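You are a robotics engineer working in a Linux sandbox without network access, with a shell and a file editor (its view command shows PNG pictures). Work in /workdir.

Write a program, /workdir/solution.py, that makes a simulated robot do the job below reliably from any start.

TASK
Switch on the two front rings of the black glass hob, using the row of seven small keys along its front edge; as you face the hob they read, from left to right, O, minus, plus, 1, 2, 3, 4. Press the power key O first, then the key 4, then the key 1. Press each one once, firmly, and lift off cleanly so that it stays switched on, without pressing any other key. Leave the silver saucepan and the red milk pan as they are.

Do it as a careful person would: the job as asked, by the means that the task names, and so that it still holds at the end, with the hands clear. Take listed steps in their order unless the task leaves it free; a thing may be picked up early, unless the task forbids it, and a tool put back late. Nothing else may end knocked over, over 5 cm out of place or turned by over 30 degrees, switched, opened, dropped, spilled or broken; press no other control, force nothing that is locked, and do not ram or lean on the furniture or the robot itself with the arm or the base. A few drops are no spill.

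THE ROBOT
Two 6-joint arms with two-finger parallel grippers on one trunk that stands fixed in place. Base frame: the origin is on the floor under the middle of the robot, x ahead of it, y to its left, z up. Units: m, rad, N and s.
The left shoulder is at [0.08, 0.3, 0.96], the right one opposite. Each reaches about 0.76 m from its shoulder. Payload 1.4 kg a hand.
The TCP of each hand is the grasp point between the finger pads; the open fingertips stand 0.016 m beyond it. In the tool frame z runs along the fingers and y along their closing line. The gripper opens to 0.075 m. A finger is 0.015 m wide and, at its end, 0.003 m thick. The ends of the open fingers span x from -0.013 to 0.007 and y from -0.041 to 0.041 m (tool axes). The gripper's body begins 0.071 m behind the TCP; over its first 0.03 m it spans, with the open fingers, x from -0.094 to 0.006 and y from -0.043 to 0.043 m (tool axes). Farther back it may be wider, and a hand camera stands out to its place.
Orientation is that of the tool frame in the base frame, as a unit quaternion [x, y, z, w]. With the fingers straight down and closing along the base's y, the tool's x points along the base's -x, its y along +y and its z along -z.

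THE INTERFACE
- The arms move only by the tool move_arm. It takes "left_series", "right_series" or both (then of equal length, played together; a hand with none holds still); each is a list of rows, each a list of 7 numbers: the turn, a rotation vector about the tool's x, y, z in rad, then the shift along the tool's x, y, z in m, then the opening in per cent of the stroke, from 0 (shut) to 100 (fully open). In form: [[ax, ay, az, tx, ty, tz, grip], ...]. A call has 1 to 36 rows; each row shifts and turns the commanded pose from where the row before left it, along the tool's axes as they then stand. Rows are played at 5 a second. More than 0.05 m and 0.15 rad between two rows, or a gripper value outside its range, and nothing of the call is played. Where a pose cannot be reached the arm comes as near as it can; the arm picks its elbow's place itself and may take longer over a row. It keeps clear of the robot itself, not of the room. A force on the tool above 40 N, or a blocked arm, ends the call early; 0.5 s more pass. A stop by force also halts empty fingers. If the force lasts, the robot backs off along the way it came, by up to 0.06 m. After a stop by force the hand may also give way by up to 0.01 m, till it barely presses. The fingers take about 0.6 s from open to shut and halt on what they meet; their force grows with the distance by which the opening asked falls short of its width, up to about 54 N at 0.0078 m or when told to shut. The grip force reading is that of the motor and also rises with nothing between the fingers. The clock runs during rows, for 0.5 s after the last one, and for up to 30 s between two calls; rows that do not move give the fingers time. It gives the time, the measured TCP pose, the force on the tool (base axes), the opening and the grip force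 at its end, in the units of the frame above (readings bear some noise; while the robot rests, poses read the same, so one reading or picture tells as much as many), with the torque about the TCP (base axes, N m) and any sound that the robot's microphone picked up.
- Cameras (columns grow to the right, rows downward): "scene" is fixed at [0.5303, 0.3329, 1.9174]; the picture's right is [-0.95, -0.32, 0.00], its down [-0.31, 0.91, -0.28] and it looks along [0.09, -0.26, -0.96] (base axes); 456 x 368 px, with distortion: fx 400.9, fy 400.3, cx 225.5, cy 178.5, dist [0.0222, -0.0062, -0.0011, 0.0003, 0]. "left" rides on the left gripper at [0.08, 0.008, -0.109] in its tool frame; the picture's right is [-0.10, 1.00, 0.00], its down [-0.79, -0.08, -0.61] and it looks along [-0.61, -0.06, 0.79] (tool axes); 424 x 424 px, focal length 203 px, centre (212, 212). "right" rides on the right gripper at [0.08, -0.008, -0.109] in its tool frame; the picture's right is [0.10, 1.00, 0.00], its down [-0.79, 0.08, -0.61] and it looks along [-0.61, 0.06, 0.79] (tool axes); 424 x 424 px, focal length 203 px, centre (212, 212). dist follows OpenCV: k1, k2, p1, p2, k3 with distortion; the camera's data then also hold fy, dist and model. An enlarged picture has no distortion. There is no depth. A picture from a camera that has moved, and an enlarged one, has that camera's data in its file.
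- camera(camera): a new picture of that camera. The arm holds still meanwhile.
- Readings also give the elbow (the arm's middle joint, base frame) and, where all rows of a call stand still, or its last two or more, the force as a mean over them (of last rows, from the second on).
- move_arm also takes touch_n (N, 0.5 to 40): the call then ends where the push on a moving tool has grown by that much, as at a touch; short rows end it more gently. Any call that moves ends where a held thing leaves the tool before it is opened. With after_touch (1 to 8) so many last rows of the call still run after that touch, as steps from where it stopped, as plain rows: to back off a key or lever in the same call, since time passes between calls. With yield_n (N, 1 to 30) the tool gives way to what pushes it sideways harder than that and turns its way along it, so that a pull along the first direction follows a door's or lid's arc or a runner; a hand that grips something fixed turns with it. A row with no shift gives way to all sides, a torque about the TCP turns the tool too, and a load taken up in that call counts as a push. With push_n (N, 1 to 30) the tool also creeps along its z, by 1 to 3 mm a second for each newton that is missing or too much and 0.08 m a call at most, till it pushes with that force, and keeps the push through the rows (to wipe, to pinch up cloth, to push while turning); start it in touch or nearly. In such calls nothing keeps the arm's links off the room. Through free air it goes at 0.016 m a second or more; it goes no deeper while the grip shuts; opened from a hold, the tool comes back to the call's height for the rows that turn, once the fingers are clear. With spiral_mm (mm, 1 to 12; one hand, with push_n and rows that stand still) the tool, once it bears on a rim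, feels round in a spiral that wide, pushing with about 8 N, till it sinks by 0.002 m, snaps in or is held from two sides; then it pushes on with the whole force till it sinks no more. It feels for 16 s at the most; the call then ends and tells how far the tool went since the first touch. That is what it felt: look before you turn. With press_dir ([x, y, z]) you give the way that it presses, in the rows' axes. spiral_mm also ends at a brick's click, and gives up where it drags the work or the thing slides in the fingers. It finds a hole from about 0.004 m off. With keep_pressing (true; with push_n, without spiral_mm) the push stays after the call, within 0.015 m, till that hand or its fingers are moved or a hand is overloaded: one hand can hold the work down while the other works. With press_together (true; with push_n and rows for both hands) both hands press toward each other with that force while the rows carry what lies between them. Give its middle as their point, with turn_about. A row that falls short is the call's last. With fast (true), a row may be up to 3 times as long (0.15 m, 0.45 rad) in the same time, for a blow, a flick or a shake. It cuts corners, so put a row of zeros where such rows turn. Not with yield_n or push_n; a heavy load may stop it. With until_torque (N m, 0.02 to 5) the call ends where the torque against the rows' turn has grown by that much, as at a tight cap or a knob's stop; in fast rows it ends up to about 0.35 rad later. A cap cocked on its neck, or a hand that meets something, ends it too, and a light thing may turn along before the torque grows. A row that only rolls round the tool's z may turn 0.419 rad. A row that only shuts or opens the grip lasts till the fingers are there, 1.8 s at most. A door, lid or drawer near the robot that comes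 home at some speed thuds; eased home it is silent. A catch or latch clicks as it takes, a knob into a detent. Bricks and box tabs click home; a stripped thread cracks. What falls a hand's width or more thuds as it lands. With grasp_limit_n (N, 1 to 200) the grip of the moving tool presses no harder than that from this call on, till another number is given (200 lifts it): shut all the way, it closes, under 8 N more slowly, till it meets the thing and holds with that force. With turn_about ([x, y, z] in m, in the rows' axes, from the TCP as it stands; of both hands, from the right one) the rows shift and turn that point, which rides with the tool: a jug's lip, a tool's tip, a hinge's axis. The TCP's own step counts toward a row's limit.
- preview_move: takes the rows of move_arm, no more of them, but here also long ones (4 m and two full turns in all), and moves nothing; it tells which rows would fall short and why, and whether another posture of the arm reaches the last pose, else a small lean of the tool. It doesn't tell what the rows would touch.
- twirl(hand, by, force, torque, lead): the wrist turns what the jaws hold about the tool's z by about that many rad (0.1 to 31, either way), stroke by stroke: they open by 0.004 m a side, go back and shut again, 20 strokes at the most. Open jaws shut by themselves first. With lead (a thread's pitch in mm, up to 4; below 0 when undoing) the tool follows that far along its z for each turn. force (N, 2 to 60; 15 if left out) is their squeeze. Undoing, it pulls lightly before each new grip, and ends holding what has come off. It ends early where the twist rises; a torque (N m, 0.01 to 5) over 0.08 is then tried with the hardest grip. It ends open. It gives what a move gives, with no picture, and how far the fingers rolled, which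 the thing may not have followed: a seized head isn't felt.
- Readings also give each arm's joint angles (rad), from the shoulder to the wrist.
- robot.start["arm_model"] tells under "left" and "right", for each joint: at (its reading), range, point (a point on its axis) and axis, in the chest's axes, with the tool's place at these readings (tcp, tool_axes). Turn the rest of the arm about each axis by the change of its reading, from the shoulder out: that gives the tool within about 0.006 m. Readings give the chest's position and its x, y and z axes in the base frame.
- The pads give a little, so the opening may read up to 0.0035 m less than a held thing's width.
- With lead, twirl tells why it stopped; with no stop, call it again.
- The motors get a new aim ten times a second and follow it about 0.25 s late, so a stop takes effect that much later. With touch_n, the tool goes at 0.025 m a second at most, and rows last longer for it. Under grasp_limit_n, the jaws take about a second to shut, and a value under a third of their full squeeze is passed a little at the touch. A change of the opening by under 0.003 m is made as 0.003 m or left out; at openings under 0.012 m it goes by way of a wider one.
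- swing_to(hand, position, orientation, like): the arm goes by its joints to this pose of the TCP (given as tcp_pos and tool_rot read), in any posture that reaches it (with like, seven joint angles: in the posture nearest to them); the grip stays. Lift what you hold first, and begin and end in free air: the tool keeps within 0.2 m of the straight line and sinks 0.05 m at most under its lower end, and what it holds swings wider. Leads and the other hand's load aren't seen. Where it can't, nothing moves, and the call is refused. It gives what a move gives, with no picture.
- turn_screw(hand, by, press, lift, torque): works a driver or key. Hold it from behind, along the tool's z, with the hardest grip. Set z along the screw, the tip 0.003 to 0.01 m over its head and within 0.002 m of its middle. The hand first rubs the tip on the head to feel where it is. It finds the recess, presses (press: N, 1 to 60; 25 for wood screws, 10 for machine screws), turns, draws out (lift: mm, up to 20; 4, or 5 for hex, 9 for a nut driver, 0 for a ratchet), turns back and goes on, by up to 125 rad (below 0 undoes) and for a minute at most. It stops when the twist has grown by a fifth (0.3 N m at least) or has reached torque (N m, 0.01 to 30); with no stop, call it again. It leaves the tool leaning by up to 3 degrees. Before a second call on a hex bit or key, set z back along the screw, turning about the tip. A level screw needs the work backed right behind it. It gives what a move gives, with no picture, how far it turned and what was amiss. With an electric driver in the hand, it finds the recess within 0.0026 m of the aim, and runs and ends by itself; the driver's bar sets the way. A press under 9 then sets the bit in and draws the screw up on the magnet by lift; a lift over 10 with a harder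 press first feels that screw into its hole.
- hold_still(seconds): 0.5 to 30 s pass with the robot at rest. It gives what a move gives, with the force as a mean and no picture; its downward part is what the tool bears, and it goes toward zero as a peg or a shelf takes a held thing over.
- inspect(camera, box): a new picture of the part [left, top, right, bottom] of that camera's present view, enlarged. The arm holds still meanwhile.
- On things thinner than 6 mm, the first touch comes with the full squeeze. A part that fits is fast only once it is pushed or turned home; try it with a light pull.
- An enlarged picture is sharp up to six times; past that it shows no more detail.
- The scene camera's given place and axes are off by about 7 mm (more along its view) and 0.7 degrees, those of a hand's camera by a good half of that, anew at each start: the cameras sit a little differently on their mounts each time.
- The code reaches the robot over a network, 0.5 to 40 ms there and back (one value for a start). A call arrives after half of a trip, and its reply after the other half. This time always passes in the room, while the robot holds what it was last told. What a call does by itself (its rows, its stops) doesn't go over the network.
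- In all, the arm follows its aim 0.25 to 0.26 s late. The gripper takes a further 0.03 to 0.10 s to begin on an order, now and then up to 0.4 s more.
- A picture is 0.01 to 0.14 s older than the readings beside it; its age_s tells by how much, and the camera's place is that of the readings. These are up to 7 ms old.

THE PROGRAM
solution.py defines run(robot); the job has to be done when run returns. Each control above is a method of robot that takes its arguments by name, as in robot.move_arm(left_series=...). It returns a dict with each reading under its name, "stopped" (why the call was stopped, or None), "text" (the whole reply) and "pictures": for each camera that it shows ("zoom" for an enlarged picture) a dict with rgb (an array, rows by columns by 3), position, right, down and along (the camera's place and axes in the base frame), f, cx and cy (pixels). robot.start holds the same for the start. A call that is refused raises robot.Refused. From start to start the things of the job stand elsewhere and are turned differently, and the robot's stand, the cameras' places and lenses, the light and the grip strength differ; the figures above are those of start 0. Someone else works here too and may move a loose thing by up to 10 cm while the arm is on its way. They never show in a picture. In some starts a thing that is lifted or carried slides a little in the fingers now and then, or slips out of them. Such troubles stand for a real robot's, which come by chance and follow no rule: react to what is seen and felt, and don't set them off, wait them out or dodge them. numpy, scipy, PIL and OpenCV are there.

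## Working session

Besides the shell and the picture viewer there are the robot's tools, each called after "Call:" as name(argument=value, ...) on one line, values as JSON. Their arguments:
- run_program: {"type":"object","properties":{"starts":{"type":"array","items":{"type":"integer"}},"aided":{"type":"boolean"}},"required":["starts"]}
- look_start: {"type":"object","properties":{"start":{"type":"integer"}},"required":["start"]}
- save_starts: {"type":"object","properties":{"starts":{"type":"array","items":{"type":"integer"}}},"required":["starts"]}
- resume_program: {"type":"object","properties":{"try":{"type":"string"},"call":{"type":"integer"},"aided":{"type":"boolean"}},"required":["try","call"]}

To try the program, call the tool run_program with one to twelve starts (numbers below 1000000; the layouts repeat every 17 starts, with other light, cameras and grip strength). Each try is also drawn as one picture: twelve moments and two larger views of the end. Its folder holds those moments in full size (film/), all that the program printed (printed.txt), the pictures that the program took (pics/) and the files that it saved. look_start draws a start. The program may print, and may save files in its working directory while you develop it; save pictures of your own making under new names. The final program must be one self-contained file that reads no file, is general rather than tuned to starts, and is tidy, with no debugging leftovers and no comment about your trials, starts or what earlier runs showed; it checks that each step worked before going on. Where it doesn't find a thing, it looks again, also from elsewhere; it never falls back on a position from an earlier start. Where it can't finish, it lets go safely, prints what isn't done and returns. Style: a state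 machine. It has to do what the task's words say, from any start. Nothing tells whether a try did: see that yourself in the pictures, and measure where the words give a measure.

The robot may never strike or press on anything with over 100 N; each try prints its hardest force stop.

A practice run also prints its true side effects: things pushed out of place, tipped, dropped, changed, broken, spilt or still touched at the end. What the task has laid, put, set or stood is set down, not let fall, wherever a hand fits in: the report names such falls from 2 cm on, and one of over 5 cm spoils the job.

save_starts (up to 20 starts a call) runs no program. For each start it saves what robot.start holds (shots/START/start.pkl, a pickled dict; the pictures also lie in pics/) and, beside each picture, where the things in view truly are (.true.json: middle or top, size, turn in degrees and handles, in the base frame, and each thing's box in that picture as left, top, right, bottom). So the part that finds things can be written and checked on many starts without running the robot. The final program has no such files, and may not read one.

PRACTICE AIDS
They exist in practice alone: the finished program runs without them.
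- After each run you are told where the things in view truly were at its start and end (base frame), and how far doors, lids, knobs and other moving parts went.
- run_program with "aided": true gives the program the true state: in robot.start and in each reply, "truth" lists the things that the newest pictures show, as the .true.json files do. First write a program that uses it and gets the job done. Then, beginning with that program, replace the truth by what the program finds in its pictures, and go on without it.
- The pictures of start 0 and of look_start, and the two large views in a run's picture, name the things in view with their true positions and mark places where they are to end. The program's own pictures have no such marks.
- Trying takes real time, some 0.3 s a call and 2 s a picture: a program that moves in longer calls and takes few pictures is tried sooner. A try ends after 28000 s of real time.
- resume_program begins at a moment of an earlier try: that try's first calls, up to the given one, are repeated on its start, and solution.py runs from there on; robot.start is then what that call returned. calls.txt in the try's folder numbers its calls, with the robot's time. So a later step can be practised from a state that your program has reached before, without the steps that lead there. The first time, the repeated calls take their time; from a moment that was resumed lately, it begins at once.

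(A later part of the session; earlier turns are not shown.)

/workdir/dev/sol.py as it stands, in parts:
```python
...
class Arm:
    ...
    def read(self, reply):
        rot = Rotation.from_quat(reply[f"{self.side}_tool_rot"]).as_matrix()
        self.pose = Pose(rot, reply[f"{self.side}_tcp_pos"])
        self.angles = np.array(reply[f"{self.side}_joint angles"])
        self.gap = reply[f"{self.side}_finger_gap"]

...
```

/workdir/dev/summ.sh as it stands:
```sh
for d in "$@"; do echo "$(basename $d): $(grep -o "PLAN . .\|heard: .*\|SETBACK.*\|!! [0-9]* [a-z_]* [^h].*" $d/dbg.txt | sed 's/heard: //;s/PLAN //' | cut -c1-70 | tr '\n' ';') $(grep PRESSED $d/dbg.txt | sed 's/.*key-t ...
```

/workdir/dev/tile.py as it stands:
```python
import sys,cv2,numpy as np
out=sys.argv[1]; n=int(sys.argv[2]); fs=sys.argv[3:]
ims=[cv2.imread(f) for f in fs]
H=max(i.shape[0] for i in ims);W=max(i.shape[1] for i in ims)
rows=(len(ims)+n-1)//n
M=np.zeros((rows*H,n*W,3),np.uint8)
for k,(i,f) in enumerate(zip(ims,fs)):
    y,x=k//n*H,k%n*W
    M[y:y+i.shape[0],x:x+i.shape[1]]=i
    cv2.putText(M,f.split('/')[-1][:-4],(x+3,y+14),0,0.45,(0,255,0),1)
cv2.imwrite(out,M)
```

Call:
run_program(starts=[134,140,141,143,144,145,146,136])

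```text
start 134: the program ran to its end; ended at 91 s after 69 calls; force stops 0; side effects: none; picture: runs/017_start134/film.png
truly, at the start (base frame, m): hob power key middle [0.554, 0.258, 0.911], slid to -0.0 (shut 0.0, open 0.002); hob four zone key middle [0.554, -0.002, 0.911], slid to -0.0 (shut 0.0, open 0.002); hob one zone key middle [0.554, 0.118, 0.911], slid to -0.0 (shut 0.0, open 0.002); hob two zone key middle [0.554, 0.078, 0.911], slid to -0.0 (shut 0.0, open 0.002); hob three zone key middle [0.554, 0.038, 0.911], slid to -0.0 (shut 0.0, open 0.002); hob plus key middle [0.554, 0.178, 0.911], slid to -0.0 (shut 0.0, open 0.002); hob minus key middle [0.554, 0.218, 0.911], slid to -0.0 (shut 0.0, open 0.002); milk pan middle [0.689, -0.054, 0.962], turned -161.0 degrees; saucepan middle [0.721, 0.207, 0.97], turned -4.0 degrees; oven function knob middle [0.498, 0.276, 0.8], turned to -0.0 degrees (shut 0.0, open 180.0); oven temperature knob middle [0.498, -0.022, 0.8], turned to -0.0 degrees (shut 0.0, open 260.0); white tub middle [0.325, 0.635, 0.92], turned 0.0 degrees; lid middle [0.325, 0.635, 0.935], turned 0.0 degrees; oven manual middle [0.735, 0.515, 0.915], turned 42.0 degrees; fridge door middle [0.527, -0.665, 1.065], turned to 0.0 degrees (shut 0.0, open 100.0); oven door middle [0.517, 0.128, 0.509], turned to -0.0 degrees (shut 0.0, open 86.0)
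truly, at the end (base frame, m): hob power key middle [0.554, 0.258, 0.911], slid to -0.0 (shut 0.0, open 0.002); hob four zone key middle [0.554, -0.002, 0.911], slid to -0.0 (shut 0.0, open 0.002); hob one zone key middle [0.554, 0.118, 0.911], slid to -0.0 (shut 0.0, open 0.002); hob two zone key middle [0.554, 0.078, 0.911], slid to -0.0 (shut 0.0, open 0.002); hob three zone key middle [0.554, 0.038, 0.911], slid to -0.0 (shut 0.0, open 0.002); hob plus key middle [0.554, 0.178, 0.911], slid to -0.0 (shut 0.0, open 0.002); hob minus key middle [0.554, 0.218, 0.911], slid to -0.0 (shut 0.0, open 0.002); milk pan middle [0.689, -0.054, 0.962], turned -161.0 degrees; saucepan middle [0.721, 0.207, 0.97], turned -4.0 degrees; oven function knob middle [0.498, 0.276, 0.8], turned to -0.0 degrees (shut 0.0, open 180.0); lid middle [0.325, 0.635, 0.935], turned 0.0 degrees; white tub middle [0.325, 0.635, 0.92], turned 0.0 degrees; oven temperature knob middle [0.498, -0.022, 0.8], turned to -0.0 degrees (shut 0.0, open 260.0); fridge door middle [0.527, -0.665, 1.065], turned to 0.0 degrees (shut 0.0, open 100.0)
truly, parts that move: hob power key slides from 0 (shut) to 2 (open) mm: -0 at the start, -0 to 1.1 on the way, -0 at the end; hob four zone key slides from 0 (shut) to 2 (open) mm: -0 at the start, -0 to 1.2 on the way, -0 at the end; hob one zone key slides from 0 (shut) to 2 (open) mm: -0 at the start, -0 to 1.2 on the way, -0 at the end; hob two zone key slides from 0 (shut) to 2 (open) mm: -0 at the start, -0 to -0 on the way, -0 at the end; hob three zone key slides from 0 (shut) to 2 (open) mm: -0 at the start, -0 to -0 on the way, -0 at the end; hob plus key slides from 0 (shut) to 2 (open) mm: -0 at the start, -0 to -0 on the way, -0 at the end; hob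 minus key slides from 0 (shut) to 2 (open) mm: -0 at the start, -0 to -0 on the way, -0 at the end; oven function knob turns from 0 (shut) to 180 (open) degrees: -0 at the start, -0 to -0 on the way, -0 at the end
key O clicked
key 4 clicked
ring 4 glows
key 1 clicked
ring 1 glows
done: both front rings are on and the hands are clear

start 140: the program ran to its end; ended at 92 s after 69 calls; force stops 0; side effects: none; picture: runs/017_start140/film.png
truly, at the start (base frame, m): hob power key middle [0.604, 0.308, 0.911], slid to -0.0 (shut 0.0, open 0.002); hob four zone key middle [0.604, 0.048, 0.911], slid to -0.0 (shut 0.0, open 0.002); hob one zone key middle [0.604, 0.168, 0.911], slid to -0.0 (shut 0.0, open 0.002); hob two zone key middle [0.604, 0.128, 0.911], slid to -0.0 (shut 0.0, open 0.002); hob three zone key middle [0.604, 0.088, 0.911], slid to -0.0 (shut 0.0, open 0.002); hob plus key middle [0.604, 0.228, 0.911], slid to -0.0 (shut 0.0, open 0.002); hob minus key middle [0.604, 0.268, 0.911], slid to -0.0 (shut 0.0, open 0.002); milk pan middle [0.862, 0.041, 0.962], turned 3.0 degrees; saucepan middle [0.851, 0.26, 0.97], turned -13.0 degrees; oven function knob middle [0.548, 0.326, 0.8], turned to -0.0 degrees (shut 0.0, open 180.0); oven temperature knob middle [0.548, 0.028, 0.8], turned to -0.0 degrees (shut 0.0, open 260.0); white tub middle [0.375, 0.685, 0.92], turned 0.0 degrees; lid middle [0.375, 0.685, 0.935], turned 0.0 degrees; fridge door middle [0.577, -0.615, 1.065], turned to 0.0 degrees (shut 0.0, open 100.0); oven door middle [0.567, 0.178, 0.509], turned to -0.0 degrees (shut 0.0, open 86.0)
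truly, at the end (base frame, m): hob power key middle [0.604, 0.308, 0.911], slid to -0.0 (shut 0.0, open 0.002); hob four zone key middle [0.604, 0.048, 0.911], slid to -0.0 (shut 0.0, open 0.002); hob one zone key middle [0.604, 0.168, 0.911], slid to -0.0 (shut 0.0, open 0.002); hob two zone key middle [0.604, 0.128, 0.911], slid to -0.0 (shut 0.0, open 0.002); hob three zone key middle [0.604, 0.088, 0.911], slid to -0.0 (shut 0.0, open 0.002); hob plus key middle [0.604, 0.228, 0.911], slid to -0.0 (shut 0.0, open 0.002); hob minus key middle [0.604, 0.268, 0.911], slid to -0.0 (shut 0.0, open 0.002); milk pan middle [0.862, 0.041, 0.962], turned 3.0 degrees; saucepan middle [0.851, 0.26, 0.97], turned -13.0 degrees; oven function knob middle [0.548, 0.326, 0.8], turned to -0.0 degrees (shut 0.0, open 180.0); lid middle [0.375, 0.685, 0.935], turned 0.0 degrees; white tub middle [0.375, 0.685, 0.92], turned 0.0 degrees; fridge door middle [0.577, -0.615, 1.065], turned to 0.0 degrees (shut 0.0, open 100.0)
truly, parts that move: hob power key slides from 0 (shut) to 2 (open) mm: -0 at the start, -0 to 1.3 on the way, -0 at the end; hob four zone key slides from 0 (shut) to 2 (open) mm: -0 at the start, -0 to 1.2 on the way, -0 at the end; hob one zone key slides from 0 (shut) to 2 (open) mm: -0 at the start, -0 to 1.3 on the way, -0 at the end; hob two zone key slides from 0 (shut) to 2 (open) mm: -0 at the start, -0 to -0 on the way, -0 at the end; hob three zone key slides from 0 (shut) to 2 (open) mm: -0 at the start, -0 to -0 on the way, -0 at the end; hob plus key slides from 0 (shut) to 2 (open) mm: -0 at the start, -0 to -0 on the way, -0 at the end; hob minus key slides from 0 (shut) to 2 (open) mm: -0 at the start, -0 to -0 on the way, -0 at the end; oven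 function knob turns from 0 (shut) to 180 (open) degrees: -0 at the start, -0 to -0 on the way, -0 at the end
key O clicked
key 4 clicked
ring 4 glows
key 1 clicked
ring 1 glows
done: both front rings are on and the hands are clear

start 141: the program ran to its end; ended at 97 s after 71 calls; force stops 0; side effects: none; picture: runs/017_start141/film.png
truly, at the start (base frame, m): hob power key middle [0.604, 0.308, 0.911], slid to -0.0 (shut 0.0, open 0.002); hob four zone key middle [0.604, 0.048, 0.911], slid to -0.0 (shut 0.0, open 0.002); hob one zone key middle [0.604, 0.168, 0.911], slid to -0.0 (shut 0.0, open 0.002); hob two zone key middle [0.604, 0.128, 0.911], slid to -0.0 (shut 0.0, open 0.002); hob three zone key middle [0.604, 0.088, 0.911], slid to -0.0 (shut 0.0, open 0.002); hob plus key middle [0.604, 0.228, 0.911], slid to -0.0 (shut 0.0, open 0.002); hob minus key middle [0.604, 0.268, 0.911], slid to -0.0 (shut 0.0, open 0.002); milk pan middle [0.737, 0.057, 0.962], turned 132.0 degrees; saucepan middle [0.848, 0.306, 0.97], turned 0.0 degrees; oven function knob middle [0.548, 0.326, 0.8], turned to -0.0 degrees (shut 0.0, open 180.0); oven temperature knob middle [0.548, 0.028, 0.8], turned to -0.0 degrees (shut 0.0, open 260.0); white tub middle [0.375, 0.685, 0.92], turned 0.0 degrees; lid middle [0.375, 0.685, 0.935], turned 0.0 degrees; fridge door middle [0.577, -0.615, 1.065], turned to 0.0 degrees (shut 0.0, open 100.0); oven door middle [0.567, 0.178, 0.509], turned to -0.0 degrees (shut 0.0, open 86.0)
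truly, at the end (base frame, m): hob power key middle [0.604, 0.308, 0.911], slid to -0.0 (shut 0.0, open 0.002); hob four zone key middle [0.604, 0.048, 0.911], slid to -0.0 (shut 0.0, open 0.002); hob one zone key middle [0.604, 0.168, 0.911], slid to -0.0 (shut 0.0, open 0.002); hob two zone key middle [0.604, 0.128, 0.911], slid to -0.0 (shut 0.0, open 0.002); hob three zone key middle [0.604, 0.088, 0.911], slid to -0.0 (shut 0.0, open 0.002); hob plus key middle [0.604, 0.228, 0.911], slid to -0.0 (shut 0.0, open 0.002); hob minus key middle [0.604, 0.268, 0.911], slid to -0.0 (shut 0.0, open 0.002); milk pan middle [0.737, 0.057, 0.962], turned 132.0 degrees; saucepan middle [0.848, 0.306, 0.97], turned 0.0 degrees; oven function knob middle [0.548, 0.326, 0.8], turned to -0.0 degrees (shut 0.0, open 180.0); lid middle [0.375, 0.685, 0.935], turned 0.0 degrees; white tub middle [0.375, 0.685, 0.92], turned 0.0 degrees; fridge door middle [0.577, -0.615, 1.065], turned to 0.0 degrees (shut 0.0, open 100.0)
truly, parts that move: hob power key slides from 0 (shut) to 2 (open) mm: -0 at the start, -0 to 1.5 on the way, -0 at the end; hob four zone key slides from 0 (shut) to 2 (open) mm: -0 at the start, -0 to 1.1 on the way, -0 at the end; hob one zone key slides from 0 (shut) to 2 (open) mm: -0 at the start, -0 to 1.2 on the way, -0 at the end; hob two zone key slides from 0 (shut) to 2 (open) mm: -0 at the start, -0 to -0 on the way, -0 at the end; hob three zone key slides from 0 (shut) to 2 (open) mm: -0 at the start, -0 to -0 on the way, -0 at the end; hob plus key slides from 0 (shut) to 2 (open) mm: -0 at the start, -0 to -0 on the way, -0 at the end; hob minus key slides from 0 (shut) to 2 (open) mm: -0 at the start, -0 to -0 on the way, -0 at the end; oven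 function knob turns from 0 (shut) to 180 (open) degrees: -0 at the start, -0 to -0 on the way, -0 at the end
key O clicked
key 4 clicked
ring 4 glows
key 1 clicked
ring 1 glows
done: both front rings are on and the hands are clear

start 143: the program ran to its end; ended at 96 s after 74 calls; force stops 0; side effects: none; picture: runs/017_start143/film.png
truly, at the start (base frame, m): hob power key middle [0.554, 0.258, 0.911], slid to -0.0 (shut 0.0, open 0.002); hob four zone key middle [0.554, -0.002, 0.911], slid to -0.0 (shut 0.0, open 0.002); hob one zone key middle [0.554, 0.118, 0.911], slid to -0.0 (shut 0.0, open 0.002); hob two zone key middle [0.554, 0.078, 0.911], slid to -0.0 (shut 0.0, open 0.002); hob three zone key middle [0.554, 0.038, 0.911], slid to -0.0 (shut 0.0, open 0.002); hob plus key middle [0.554, 0.178, 0.911], slid to -0.0 (shut 0.0, open 0.002); hob minus key middle [0.554, 0.218, 0.911], slid to -0.0 (shut 0.0, open 0.002); milk pan middle [0.706, 0.013, 0.962], turned -31.0 degrees; saucepan middle [0.798, 0.256, 0.97], turned 0.0 degrees; oven function knob middle [0.498, 0.276, 0.8], turned to -0.0 degrees (shut 0.0, open 180.0); oven temperature knob middle [0.498, -0.022, 0.8], turned to -0.0 degrees (shut 0.0, open 260.0); white tub middle [0.325, 0.635, 0.92], turned 0.0 degrees; lid middle [0.325, 0.635, 0.935], turned 0.0 degrees; oven manual middle [0.735, 0.515, 0.915], turned 42.0 degrees; fridge door middle [0.527, -0.665, 1.065], turned to 0.0 degrees (shut 0.0, open 100.0); oven door middle [0.517, 0.128, 0.509], turned to -0.0 degrees (shut 0.0, open 86.0)
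truly, at the end (base frame, m): hob power key middle [0.554, 0.258, 0.911], slid to -0.0 (shut 0.0, open 0.002); hob four zone key middle [0.554, -0.002, 0.911], slid to -0.0 (shut 0.0, open 0.002); hob one zone key middle [0.554, 0.118, 0.911], slid to -0.0 (shut 0.0, open 0.002); hob two zone key middle [0.554, 0.078, 0.911], slid to -0.0 (shut 0.0, open 0.002); hob three zone key middle [0.554, 0.038, 0.911], slid to -0.0 (shut 0.0, open 0.002); hob plus key middle [0.554, 0.178, 0.911], slid to -0.0 (shut 0.0, open 0.002); hob minus key middle [0.554, 0.218, 0.911], slid to -0.0 (shut 0.0, open 0.002); milk pan middle [0.706, 0.013, 0.962], turned -31.0 degrees; saucepan middle [0.798, 0.256, 0.97], turned 0.0 degrees; oven function knob middle [0.498, 0.276, 0.8], turned to -0.0 degrees (shut 0.0, open 180.0); lid middle [0.325, 0.635, 0.935], turned 0.0 degrees; white tub middle [0.325, 0.635, 0.92], turned 0.0 degrees; oven temperature knob middle [0.498, -0.022, 0.8], turned to -0.0 degrees (shut 0.0, open 260.0); fridge door middle [0.527, -0.665, 1.065], turned to 0.0 degrees (shut 0.0, open 100.0)
truly, parts that move: hob power key slides from 0 (shut) to 2 (open) mm: -0 at the start, -0 to 1.3 on the way, -0 at the end; hob four zone key slides from 0 (shut) to 2 (open) mm: -0 at the start, -0 to 1.3 on the way, -0 at the end; hob one zone key slides from 0 (shut) to 2 (open) mm: -0 at the start, -0 to 1.2 on the way, -0 at the end; hob two zone key slides from 0 (shut) to 2 (open) mm: -0 at the start, -0 to -0 on the way, -0 at the end; hob three zone key slides from 0 (shut) to 2 (open) mm: -0 at the start, -0 to -0 on the way, -0 at the end; hob plus key slides from 0 (shut) to 2 (open) mm: -0 at the start, -0 to -0 on the way, -0 at the end; hob minus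 key slides from 0 (shut) to 2 (open) mm: -0 at the start, -0 to -0 on the way, -0 at the end; oven function knob turns from 0 (shut) to 180 (open) degrees: -0 at the start, -0 to -0 on the way, -0 at the end
key O clicked
key 4 clicked
ring 4 glows
key 1 clicked
ring 1 glows
done: both front rings are on and the hands are clear

start 144: the program ran to its end; ended at 93 s after 69 calls; force stops 0; side effects: none; picture: runs/017_start144/film.png
truly, at the start (base frame, m): hob power key middle [0.554, 0.258, 0.911], slid to -0.0 (shut 0.0, open 0.002); hob four zone key middle [0.554, -0.002, 0.911], slid to -0.0 (shut 0.0, open 0.002); hob one zone key middle [0.554, 0.118, 0.911], slid to -0.0 (shut 0.0, open 0.002); hob two zone key middle [0.554, 0.078, 0.911], slid to -0.0 (shut 0.0, open 0.002); hob three zone key middle [0.554, 0.038, 0.911], slid to -0.0 (shut 0.0, open 0.002); hob plus key middle [0.554, 0.178, 0.911], slid to -0.0 (shut 0.0, open 0.002); hob minus key middle [0.554, 0.218, 0.911], slid to -0.0 (shut 0.0, open 0.002); milk pan middle [0.794, -0.083, 0.962], turned 8.0 degrees; saucepan middle [0.798, 0.256, 0.97], turned 0.0 degrees; oven function knob middle [0.498, 0.276, 0.8], turned to -0.0 degrees (shut 0.0, open 180.0); oven temperature knob middle [0.498, -0.022, 0.8], turned to -0.0 degrees (shut 0.0, open 260.0); white tub middle [0.325, 0.635, 0.92], turned 0.0 degrees; lid middle [0.325, 0.635, 0.935], turned 0.0 degrees; oven manual middle [0.735, 0.515, 0.915], turned 42.0 degrees; fridge door middle [0.527, -0.665, 1.065], turned to 0.0 degrees (shut 0.0, open 100.0); oven door middle [0.517, 0.128, 0.509], turned to -0.0 degrees (shut 0.0, open 86.0)
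truly, at the end (base frame, m): hob power key middle [0.554, 0.258, 0.911], slid to -0.0 (shut 0.0, open 0.002); hob four zone key middle [0.554, -0.002, 0.911], slid to -0.0 (shut 0.0, open 0.002); hob one zone key middle [0.554, 0.118, 0.911], slid to -0.0 (shut 0.0, open 0.002); hob two zone key middle [0.554, 0.078, 0.911], slid to -0.0 (shut 0.0, open 0.002); hob three zone key middle [0.554, 0.038, 0.911], slid to -0.0 (shut 0.0, open 0.002); hob plus key middle [0.554, 0.178, 0.911], slid to -0.0 (shut 0.0, open 0.002); hob minus key middle [0.554, 0.218, 0.911], slid to -0.0 (shut 0.0, open 0.002); milk pan middle [0.794, -0.083, 0.962], turned 8.0 degrees; saucepan middle [0.798, 0.256, 0.97], turned 0.0 degrees; oven function knob middle [0.498, 0.276, 0.8], turned to -0.0 degrees (shut 0.0, open 180.0); lid middle [0.325, 0.635, 0.935], turned 0.0 degrees; white tub middle [0.325, 0.635, 0.92], turned 0.0 degrees; oven temperature knob middle [0.498, -0.022, 0.8], turned to -0.0 degrees (shut 0.0, open 260.0); fridge door middle [0.527, -0.665, 1.065], turned to 0.0 degrees (shut 0.0, open 100.0)
truly, parts that move: hob power key slides from 0 (shut) to 2 (open) mm: -0 at the start, -0 to 1.4 on the way, -0 at the end; hob four zone key slides from 0 (shut) to 2 (open) mm: -0 at the start, -0 to 1.2 on the way, -0 at the end; hob one zone key slides from 0 (shut) to 2 (open) mm: -0 at the start, -0 to 1.4 on the way, -0 at the end; hob two zone key slides from 0 (shut) to 2 (open) mm: -0 at the start, -0 to -0 on the way, -0 at the end; hob three zone key slides from 0 (shut) to 2 (open) mm: -0 at the start, -0 to -0 on the way, -0 at the end; hob plus key slides from 0 (shut) to 2 (open) mm: -0 at the start, -0 to -0 on the way, -0 at the end; hob minus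 key slides from 0 (shut) to 2 (open) mm: -0 at the start, -0 to -0 on the way, -0 at the end; oven function knob turns from 0 (shut) to 180 (open) degrees: -0 at the start, -0 to -0 on the way, -0 at the end
key O clicked
key 4 clicked
ring 4 glows
key 1 clicked
ring 1 glows
done: both front rings are on and the hands are clear

start 145: the program ran to its end; ended at 93 s after 71 calls; force stops 0; side effects: none; picture: runs/017_start145/film.png
truly, at the start (base frame, m): hob power key middle [0.554, 0.208, 0.911], slid to -0.0 (shut 0.0, open 0.002); hob four zone key middle [0.554, -0.052, 0.911], slid to -0.0 (shut 0.0, open 0.002); hob one zone key middle [0.554, 0.068, 0.911], slid to -0.0 (shut 0.0, open 0.002); hob two zone key middle [0.554, 0.028, 0.911], slid to -0.0 (shut 0.0, open 0.002); hob three zone key middle [0.554, -0.012, 0.911], slid to -0.0 (shut 0.0, open 0.002); hob plus key middle [0.554, 0.128, 0.911], slid to -0.0 (shut 0.0, open 0.002); hob minus key middle [0.554, 0.168, 0.911], slid to -0.0 (shut 0.0, open 0.002); milk pan middle [0.717, -0.106, 0.962], turned -157.0 degrees; saucepan middle [0.785, 0.15, 0.97], turned 2.0 degrees; oven function knob middle [0.498, 0.226, 0.8], turned to -0.0 degrees (shut 0.0, open 180.0); oven temperature knob middle [0.498, -0.073, 0.8], turned to -0.0 degrees (shut 0.0, open 260.0); oven manual middle [0.735, 0.465, 0.915], turned 42.0 degrees; pan cupboard door middle [0.253, 0.49, 0.508], turned to 0.0 degrees (shut 0.0, open 100.0)
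truly, at the end (base frame, m): hob power key middle [0.554, 0.208, 0.911], slid to -0.0 (shut 0.0, open 0.002); hob four zone key middle [0.554, -0.052, 0.911], slid to -0.0 (shut 0.0, open 0.002); hob one zone key middle [0.554, 0.068, 0.911], slid to -0.0 (shut 0.0, open 0.002); hob two zone key middle [0.554, 0.028, 0.911], slid to -0.0 (shut 0.0, open 0.002); hob three zone key middle [0.554, -0.012, 0.911], slid to -0.0 (shut 0.0, open 0.002); hob plus key middle [0.554, 0.128, 0.911], slid to -0.0 (shut 0.0, open 0.002); hob minus key middle [0.554, 0.168, 0.911], slid to -0.0 (shut 0.0, open 0.002); milk pan middle [0.717, -0.106, 0.962], turned -157.0 degrees; saucepan middle [0.785, 0.15, 0.97], turned 2.0 degrees; oven function knob middle [0.498, 0.226, 0.8], turned to -0.0 degrees (shut 0.0, open 180.0); oven temperature knob middle [0.498, -0.073, 0.8], turned to -0.0 degrees (shut 0.0, open 260.0)
truly, parts that move: hob power key slides from 0 (shut) to 2 (open) mm: -0 at the start, -0 to 1.4 on the way, -0 at the end; hob four zone key slides from 0 (shut) to 2 (open) mm: -0 at the start, -0 to 1.1 on the way, -0 at the end; hob one zone key slides from 0 (shut) to 2 (open) mm: -0 at the start, -0 to 1.4 on the way, -0 at the end; hob two zone key slides from 0 (shut) to 2 (open) mm: -0 at the start, -0 to -0 on the way, -0 at the end; hob three zone key slides from 0 (shut) to 2 (open) mm: -0 at the start, -0 to -0 on the way, -0 at the end; hob plus key slides from 0 (shut) to 2 (open) mm: -0 at the start, -0 to -0 on the way, -0 at the end; hob minus key slides from 0 (shut) to 2 (open) mm: -0 at the start, -0 to -0 on the way, -0 at the end; oven function knob turns from 0 (shut) to 180 (open) degrees: -0 at the start, -0 to -0 on the way, -0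 at the end
key O clicked
key 4 clicked
ring 4 glows
key 1 clicked
ring 1 glows
done: both front rings are on and the hands are clear

start 146: the program ran to its end; ended at 90 s after 73 calls; force stops 0; side effects: none; picture: runs/017_start146/film.png
truly, at the start (base frame, m): hob power key middle [0.504, 0.258, 0.911], slid to -0.0 (shut 0.0, open 0.002); hob four zone key middle [0.504, -0.002, 0.911], slid to -0.0 (shut 0.0, open 0.002); hob one zone key middle [0.504, 0.118, 0.911], slid to -0.0 (shut 0.0, open 0.002); hob two zone key middle [0.504, 0.078, 0.911], slid to -0.0 (shut 0.0, open 0.002); hob three zone key middle [0.504, 0.038, 0.911], slid to -0.0 (shut 0.0, open 0.002); hob plus key middle [0.504, 0.178, 0.911], slid to -0.0 (shut 0.0, open 0.002); hob minus key middle [0.504, 0.218, 0.911], slid to -0.0 (shut 0.0, open 0.002); milk pan middle [0.714, 0.009, 0.962], turned 25.0 degrees; saucepan middle [0.748, 0.256, 0.97], turned 0.0 degrees; oven function knob middle [0.448, 0.276, 0.8], turned to -0.0 degrees (shut 0.0, open 180.0); oven temperature knob middle [0.448, -0.022, 0.8], turned to -0.0 degrees (shut 0.0, open 260.0); white tub middle [0.275, 0.635, 0.92], turned 0.0 degrees; lid middle [0.275, 0.635, 0.935], turned 0.0 degrees; fridge door middle [0.477, -0.665, 1.065], turned to 0.0 degrees (shut 0.0, open 100.0); oven manual middle [0.685, 0.515, 0.915], turned 42.0 degrees; oven door middle [0.467, 0.128, 0.509], turned to -0.0 degrees (shut 0.0, open 86.0)
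truly, at the end (base frame, m): hob power key middle [0.504, 0.258, 0.911], slid to -0.0 (shut 0.0, open 0.002); hob four zone key middle [0.504, -0.002, 0.911], slid to -0.0 (shut 0.0, open 0.002); hob one zone key middle [0.504, 0.118, 0.911], slid to -0.0 (shut 0.0, open 0.002); hob two zone key middle [0.504, 0.078, 0.911], slid to -0.0 (shut 0.0, open 0.002); hob three zone key middle [0.504, 0.038, 0.911], slid to -0.0 (shut 0.0, open 0.002); hob plus key middle [0.504, 0.178, 0.911], slid to -0.0 (shut 0.0, open 0.002); hob minus key middle [0.504, 0.218, 0.911], slid to -0.0 (shut 0.0, open 0.002); milk pan middle [0.714, 0.009, 0.962], turned 25.0 degrees; saucepan middle [0.748, 0.256, 0.97], turned 0.0 degrees; oven function knob middle [0.448, 0.276, 0.8], turned to -0.0 degrees (shut 0.0, open 180.0); lid middle [0.275, 0.635, 0.935], turned 0.0 degrees; white tub middle [0.275, 0.635, 0.92], turned 0.0 degrees; fridge door middle [0.477, -0.665, 1.065], turned to 0.0 degrees (shut 0.0, open 100.0); oven temperature knob middle [0.448, -0.022, 0.8], turned to -0.0 degrees (shut 0.0, open 260.0)
truly, parts that move: hob power key slides from 0 (shut) to 2 (open) mm: -0 at the start, -0 to 1.3 on the way, -0 at the end; hob four zone key slides from 0 (shut) to 2 (open) mm: -0 at the start, -0 to 1.4 on the way, -0 at the end; hob one zone key slides from 0 (shut) to 2 (open) mm: -0 at the start, -0 to 1.4 on the way, -0 at the end; hob two zone key slides from 0 (shut) to 2 (open) mm: -0 at the start, -0 to -0 on the way, -0 at the end; hob three zone key slides from 0 (shut) to 2 (open) mm: -0 at the start, -0 to -0 on the way, -0 at the end; hob plus key slides from 0 (shut) to 2 (open) mm: -0 at the start, -0 to -0 on the way, -0 at the end; hob minus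 key slides from 0 (shut) to 2 (open) mm: -0 at the start, -0 to -0 on the way, -0 at the end; oven function knob turns from 0 (shut) to 180 (open) degrees: -0 at the start, -0 to -0 on the way, -0 at the end
key O clicked
key 4 clicked
ring 4 is not seen to glow yet
key 1 clicked
ring 1 glows
NOT DONE: pressed, but not seen to glow: ring 4

start 136: the program ran to its end; ended at 94 s after 75 calls; force stops 0; side effects: none; picture: runs/017_start136/film.png
truly, at the start (base frame, m): hob power key middle [0.554, 0.258, 0.911], slid to -0.0 (shut 0.0, open 0.002); hob four zone key middle [0.554, -0.002, 0.911], slid to -0.0 (shut 0.0, open 0.002); hob one zone key middle [0.554, 0.118, 0.911], slid to -0.0 (shut 0.0, open 0.002); hob two zone key middle [0.554, 0.078, 0.911], slid to -0.0 (shut 0.0, open 0.002); hob three zone key middle [0.554, 0.038, 0.911], slid to -0.0 (shut 0.0, open 0.002); hob plus key middle [0.554, 0.178, 0.911], slid to -0.0 (shut 0.0, open 0.002); hob minus key middle [0.554, 0.218, 0.911], slid to -0.0 (shut 0.0, open 0.002); milk pan middle [0.647, 0.047, 0.962], turned -178.0 degrees; saucepan middle [0.798, 0.256, 0.97], turned 0.0 degrees; oven function knob middle [0.498, 0.276, 0.8], turned to -0.0 degrees (shut 0.0, open 180.0); oven temperature knob middle [0.498, -0.022, 0.8], turned to -0.0 degrees (shut 0.0, open 260.0); oven manual middle [0.735, 0.515, 0.915], turned 42.0 degrees; fridge door middle [0.527, -0.665, 1.065], turned to 0.0 degrees (shut 0.0, open 100.0); oven door middle [0.517, 0.128, 0.509], turned to -0.0 degrees (shut 0.0, open 86.0)
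truly, at the end (base frame, m): hob power key middle [0.554, 0.258, 0.911], slid to -0.0 (shut 0.0, open 0.002); hob four zone key middle [0.554, -0.002, 0.911], slid to -0.0 (shut 0.0, open 0.002); hob one zone key middle [0.554, 0.118, 0.911], slid to -0.0 (shut 0.0, open 0.002); hob two zone key middle [0.554, 0.078, 0.911], slid to -0.0 (shut 0.0, open 0.002); hob three zone key middle [0.554, 0.038, 0.911], slid to -0.0 (shut 0.0, open 0.002); hob plus key middle [0.554, 0.178, 0.911], slid to -0.0 (shut 0.0, open 0.002); hob minus key middle [0.554, 0.218, 0.911], slid to -0.0 (shut 0.0, open 0.002); milk pan middle [0.647, 0.047, 0.962], turned -178.0 degrees; saucepan middle [0.798, 0.256, 0.97], turned 0.0 degrees; oven function knob middle [0.498, 0.276, 0.8], turned to -0.0 degrees (shut 0.0, open 180.0); oven temperature knob middle [0.498, -0.022, 0.8], turned to -0.0 degrees (shut 0.0, open 260.0); fridge door middle [0.527, -0.665, 1.065], turned to 0.0 degrees (shut 0.0, open 100.0)
truly, parts that move: hob power key slides from 0 (shut) to 2 (open) mm: -0 at the start, -0 to 1.3 on the way, -0 at the end; hob four zone key slides from 0 (shut) to 2 (open) mm: -0 at the start, -0 to 1.2 on the way, -0 at the end; hob one zone key slides from 0 (shut) to 2 (open) mm: -0 at the start, -0 to 1.3 on the way, -0 at the end; hob two zone key slides from 0 (shut) to 2 (open) mm: -0 at the start, -0 to -0 on the way, -0 at the end; hob three zone key slides from 0 (shut) to 2 (open) mm: -0 at the start, -0 to -0 on the way, -0 at the end; hob plus key slides from 0 (shut) to 2 (open) mm: -0 at the start, -0 to -0 on the way, -0 at the end; hob minus key slides from 0 (shut) to 2 (open) mm: -0 at the start, -0 to -0 on the way, -0 at the end; oven function knob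 turns from 0 (shut) to 180 (open) degrees: -0 at the start, -0 to -0 on the way, -0 at the end
key O clicked
key 4 clicked
ring 4 glows
key 1 clicked
ring 1 glows
done: both front rings are on and the hands are clear
```

View /workdir/runs/017_start146/film.png

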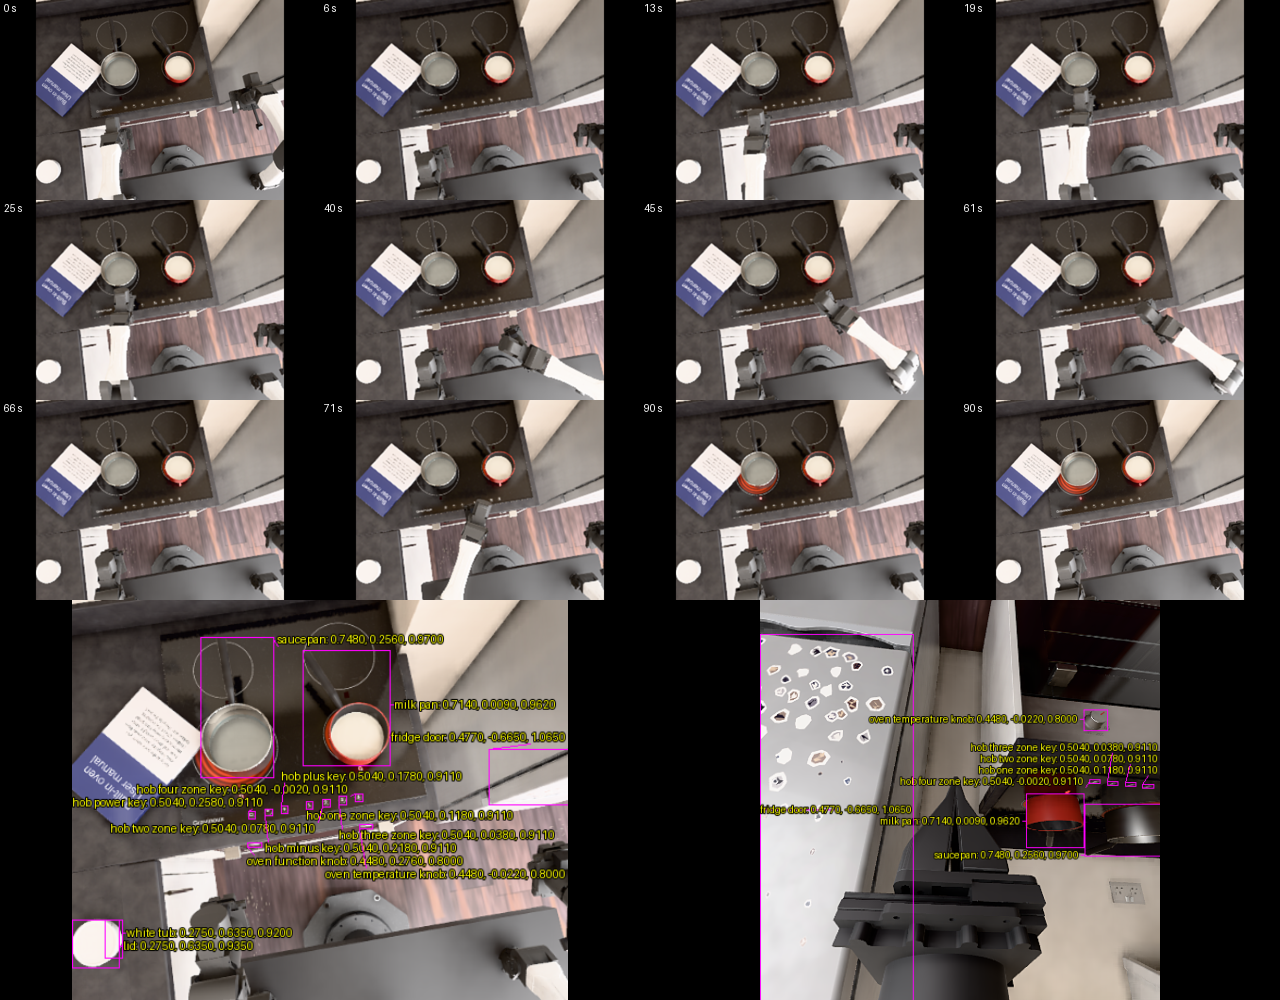

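```bash
cd /workdir && sh dev/summ.sh runs/017_start* ; grep glow runs/017_start146/dbg.txt; ls runs/017_start146/pics/*.png | tail -8; for d in runs/017_*; do echo -n "$(basename $d): "; grep "mount" $d/dbg.txt | tr -d '\n'; grep -B1 "sight" $d/dbg.txt | grep fit | sed 's/.*rot//' | sed -n '1p;5p;9p' | tr -d '\n'; echo; done
```

```text
017_start134: O l;click;4 l;click;1 l;click;  [-2.7 0.9 1.5]  [-0.6 1.1 2.1]  [-1.3 1.7 1.9]  cpu 18.9
017_start136: O l;click;4 r;click;1 l;click;  [ 0.2 -1.2 2.1]  [-1.1 -0.5 2.9]  [-2.2 -1.9 1.5]  cpu 19.4
017_start140: O l;click;4 l;click;1 l;click;  [-2.9 1.1 1.3]  [-2.9 -2.6 1.5]  [-1. 0.1 1.8]  cpu 19.4
017_start141: O l;click;4 l;click;1 l;click;  [-0.4 1.2 1.2]  [-0.8 0.2 1.9]  [-2.5 -0.4 2. ]  cpu 21.0
017_start143: O l;click;4 r;click;1 l;click;  [-2.7 -1.3 2.1]  [-1.9 1. 3.4]  [-2.3 -0.2 2.1]  cpu 18.7
017_start144: O l;click;4 l;click;1 l;click;  [-2. 1. 2.]  [-2.8 0.2 2. ]  [-1.9 1.6 0.9]  cpu 22.5
017_start145: O l;click;4 r;click;1 l;click;  [ 0.5 -0.6 1.7]  [-2.2 0.1 3. ]  [-2. -1.3 1.8]  cpu 20.9
017_start146: O l;click;4 r;click;1 l;click;  [-5.5 2.2 0.7]  [-3.2 0.3 1. ]  [-2.1 -0.2 1.3]  cpu 20.8
   glow 51 4 False
   glow 71 1 True
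   glow 72 1 True
   glow 73 4 False
runs/017_start146/pics/072_zoom.png
runs/017_start146/pics/073_zoom.png
runs/017_start146/pics/075_zoom.png
runs/017_start146/pics/078_zoom.png
runs/017_start146/pics/080_zoom.png
runs/017_start146/pics/084_zoom.png
runs/017_start146/pics/085_zoom.png
runs/017_start146/pics/086_zoom.png
017_start134:    mount [-2.1 -3.   4.5] 0.77 [-1.8 -3.7 -0.6] [-4.5 -3.  -0.9] [-4.2 -2.7 -1.2]
017_start136:    mount [ 6.  -3.9 -9.3] 0.83   mount [-3.6 -3.3 -4.2] 0.90 [ 1.4 -1.3  1.3] [ 1.8 -1.3 -0.9] [ 0.6 -0.2  1.3]
017_start140:    mount [-1.2  0.3  4.8] 0.85 [ 6.1 -0.5 -5.9] [ 5.5 -0.4 -5.5] [ 5.9  0.3 -6. ]
017_start141:    mount [ 0.6 -1.8 -3.9] 0.82 [0.6 0.1 1. ] [-0.2 -0.3  0.9] [ 0.2 -0.1  0.8]
017_start143:    mount [ 0.9 -2.4 -6.6] 0.80   mount [ 2.4 -3.3 -3.3] 0.85 [-1.1 -2.4  0.9] [-2.5 -1.2  1.5] [-2.  -3.1  1.4]
017_start144:    mount [-2.1 -3.   1.8] 0.77 [-0.6 -1.3  1.7] [-4.1 -2.1  1.8] [-2.8 -1.9  1.7]
017_start145:    mount [-0.3  2.1 -1.8] 0.84   mount [-0.3  0.   3.3] 0.89 [-0.3 -1.5 -0.7] [ 1.5  0.8 -2.2] [-0.9 -2.   0.1]
017_start146:    mount [ 4.8  0.6 -0.9] 0.86   mount [ 0.9  2.7 -0.6] 0.90 [-0.2 -3.1 -2.9] [ 1.5 -0.  -0.2] [-0.8 -3.  -1.8]
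```

```bash
cd /workdir && python dev/tile.py /tmp/t.png 3 runs/017_start146/pics/007_zoom.png runs/017_start146/pics/0{5,6}*_zoom.png; ls runs/017_start146/pics/*.png | tr '\n' ' ' | sed 's#runs/017_start146/pics/##g'; python dev/tile.py /tmp/t.png 3 runs/017_start146/pics/008_zoom.png runs/017_start146/pics/085_zoom.png runs/017_start146/pics/086_zoom.png
```

```text
000_left.png 000_right.png 000_scene.png 005_scene.png 006_zoom.png 007_zoom.png 008_zoom.png 009_zoom.png 011_zoom.png 013_zoom.png 016_zoom.png 017_zoom.png 019_zoom.png 020_zoom.png 023_zoom.png 026_zoom.png 028_zoom.png 032_zoom.png 033_zoom.png 034_zoom.png 036_zoom.png 038_zoom.png 041_zoom.png 043_zoom.png 044_zoom.png 047_zoom.png 048_zoom.png 050_zoom.png 053_zoom.png 055_zoom.png 061_zoom.png 062_zoom.png 063_zoom.png 064_zoom.png 066_zoom.png 068_zoom.png 069_zoom.png 072_zoom.png 073_zoom.png 075_zoom.png 078_zoom.png 080_zoom.png 084_zoom.png 085_zoom.png 086_zoom.png 
```

View /tmp/t.png

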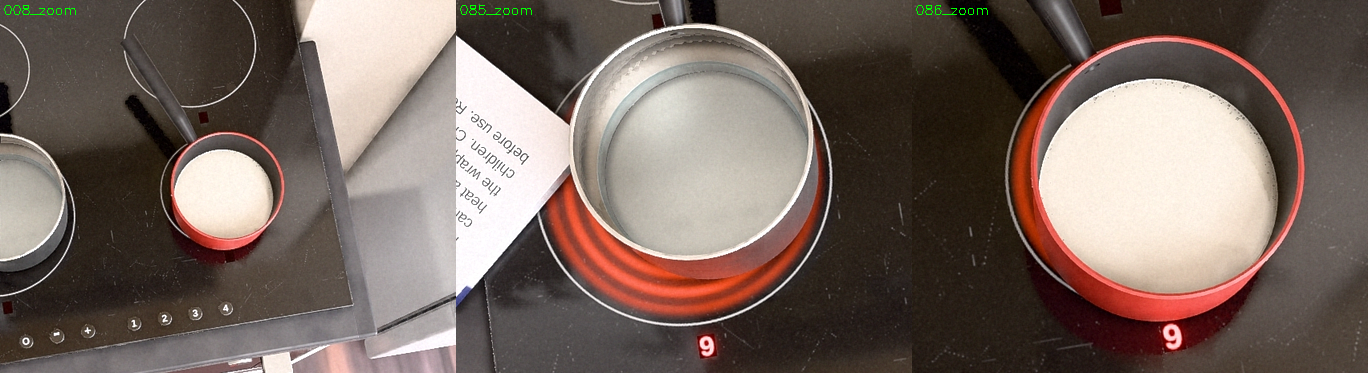

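```bash
cd /workdir && python - <<'E'
import glob,re,numpy as np
for name in ('milk pan','saucepan'):
    S=[];first=[]
    for f in glob.glob('runs/01[0-9]_*/dbg.txt'):
        v=[float(l.split()[-1]) for l in open(f) if ' rim ' in l and name in l]
        if v: S+=v; first.append((v[0],f[5:-8]))
    print(name,len(S),np.percentile(S,[0,1,5,25,50]),sorted(first)[:4])
    H=[(float(l.split()[-3]),float(l.split()[-1]),f[5:-8]) for f in glob.glob('runs/01[0-9]_*/dbg.txt') for l in open(f) if ' handle ' in l and name in l]
    print(sorted(H)[:3], sorted(H,key=lambda h:h[0]-h[1])[:3])
E
cat > dev/t_glow.py <<'E'
import glob,json,cv2,numpy as np
fs=[]
for d in sorted(glob.glob('runs/01[4-7]_*')):
    p=sorted(glob.glob(d+'/pics/*_zoom.png'))
    if 'glow' in open(d+'/dbg.txt').read(): fs+=p[-2:]
ims=[cv2.resize(cv2.imread(f),(171,138),interpolation=cv2.INTER_AREA) for f in fs]
while len(ims)%8: ims.append(ims[0]*0)
cv2.imwrite('/tmp/t.png',np.vstack([np.hstack(ims[i:i+8]) for i in range(0,len(ims),8)]))
E
python dev/t_glow.py
```

```text
milk pan 586 [0.2    0.3495 0.4    0.5    0.56  ] [(0.36, '015_start133'), (0.38, '012_start8'), (0.44, '010_start3'), (0.44, '011_start3')]
[(0.16, 0.07, '017_start144'), (0.17, 0.07, '017_start144'), (0.19, 0.07, '017_start144')] [(0.16, 0.07, '017_start144'), (0.17, 0.07, '017_start144'), (0.19, 0.07, '017_start144')]
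saucepan 586 [0.56 0.62 0.62 0.7  0.73] [(0.61, '017_start144'), (0.63, '015_start122'), (0.63, '016_start122'), (0.65, '015_start133')]
[(0.63, 0.23, '015_start132'), (0.63, 0.24, '011_start3'), (0.63, 0.26, '011_start3')] [(0.64, 0.28, '010_start3'), (0.63, 0.26, '011_start3'), (0.64, 0.26, '011_start3')]
```

View /tmp/t.png

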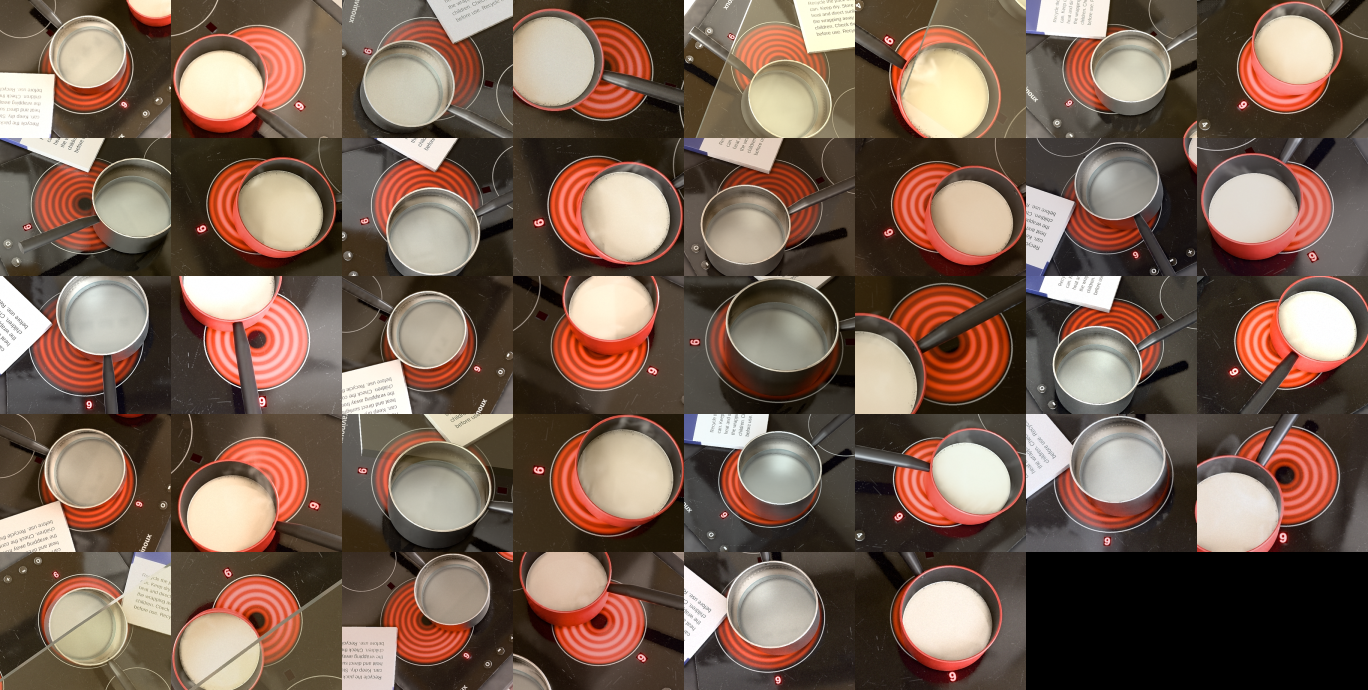

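```bash
cd /workdir && grep "handle\|PLAN\|rim" runs/017_start144/dbg.txt | head -12; grep -l " 0.2[0-9]$" runs/01*/dbg.txt | while read f; do grep -H "rim.* 0.2[0-9]$" $f; done; python dev/tile.py /tmp/t.png 3 runs/017_start144/pics/005_scene.png runs/017_start144/pics/007_zoom.png runs/017_start144/pics/008_zoom.png
```

```text
   rim 7 milk pan [ 165.5 -351.5] 0.49
   rim 7 saucepan [168.5  -2. ] 0.61
   handle 8 milk pan 8 0.17 2nd 0.07
   handle 9 saucepan 0 0.91 2nd 0.09
PLAN O left (-15 28 0) room 2.5 score 5.7 away [-8.9  0.1  4.5] 1
   rim 13 milk pan [ 165.5 -351.5] 0.51
   rim 13 saucepan [168.5  -2. ] 0.62
   rim 16 milk pan [ 165.5 -351.5] 0.51
   rim 16 saucepan [168.5  -2. ] 0.63
   rim 19 milk pan [ 165.5 -351.5] 0.51
   rim 19 saucepan [168.5  -2. ] 0.63
   rim 25 milk pan [ 165.5 -351.5] 0.51
runs/011_start0/dbg.txt:   rim 124 milk pan [ 168.5 -209. ] 0.29
runs/011_start0/dbg.txt:   rim 129 milk pan [ 168.5 -207.5] 0.27
runs/011_start0/dbg.txt:   rim 133 milk pan [ 168.5 -207.5] 0.27
runs/011_start0/dbg.txt:   rim 136 milk pan [ 168.5 -207.5] 0.28
runs/011_start0/dbg.txt:   rim 139 milk pan [ 168.5 -207.5] 0.27
runs/011_start0/dbg.txt:   rim 182 milk pan [ 168.5 -207.5] 0.20[ WARN:0@0.006] global loadsave.cpp:275 findDecoder imread_('runs/017_start144/pics/005_scene.png'): can't open/read file: check file path/integrity
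Traceback (most recent call last):
  File "/workdir/dev/tile.py", line 4, in <module>
    H=max(i.shape[0] for i in ims);W=max(i.shape[1] for i in ims)
  File "/workdir/dev/tile.py", line 4, in <genexpr>
    H=max(i.shape[0] for i in ims);W=max(i.shape[1] for i in ims)
          ^^^^^^^
AttributeError: 'NoneType' object has no attribute 'shape'
```

View /tmp/t.png

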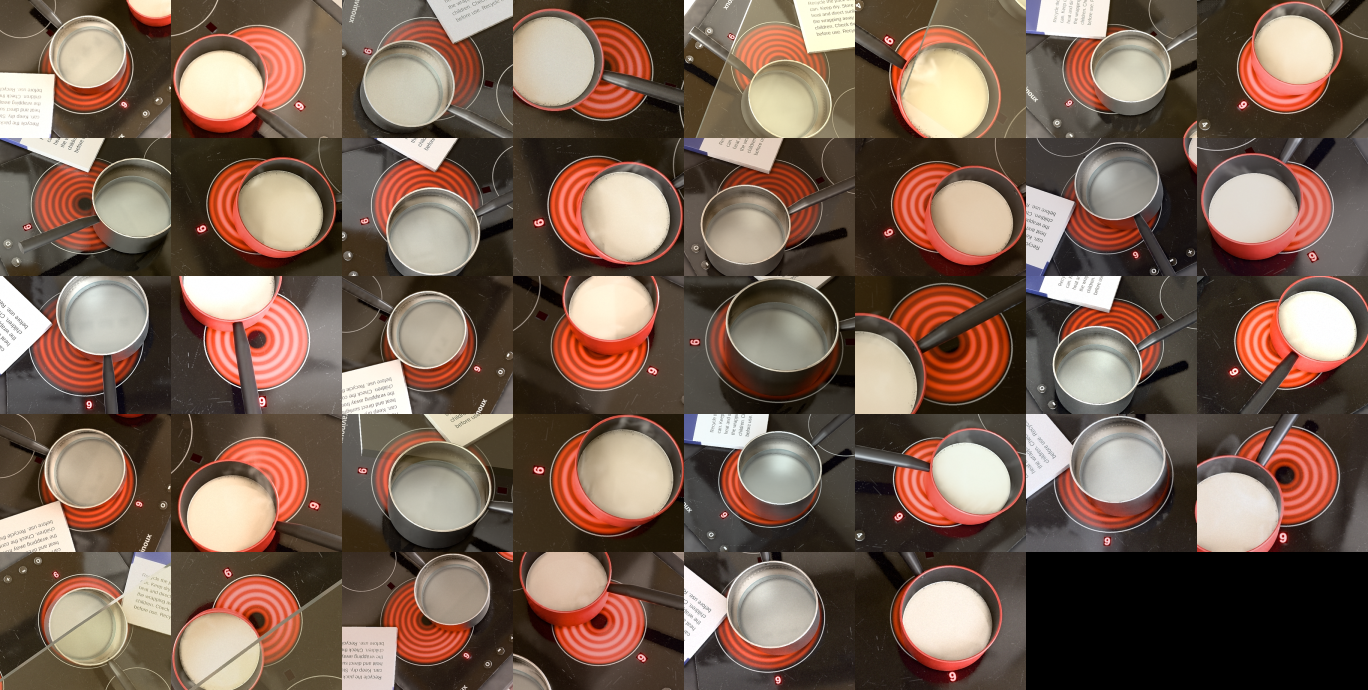

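```bash
cd /workdir && f=$(ls runs/017_start144/pics/*.png | sed -n '4p;6p;7p'); echo $f; python dev/tile.py /tmp/t2.png 3 $f
```

```text
runs/017_start144/pics/006_scene.png runs/017_start144/pics/008_zoom.png runs/017_start144/pics/009_zoom.png
```

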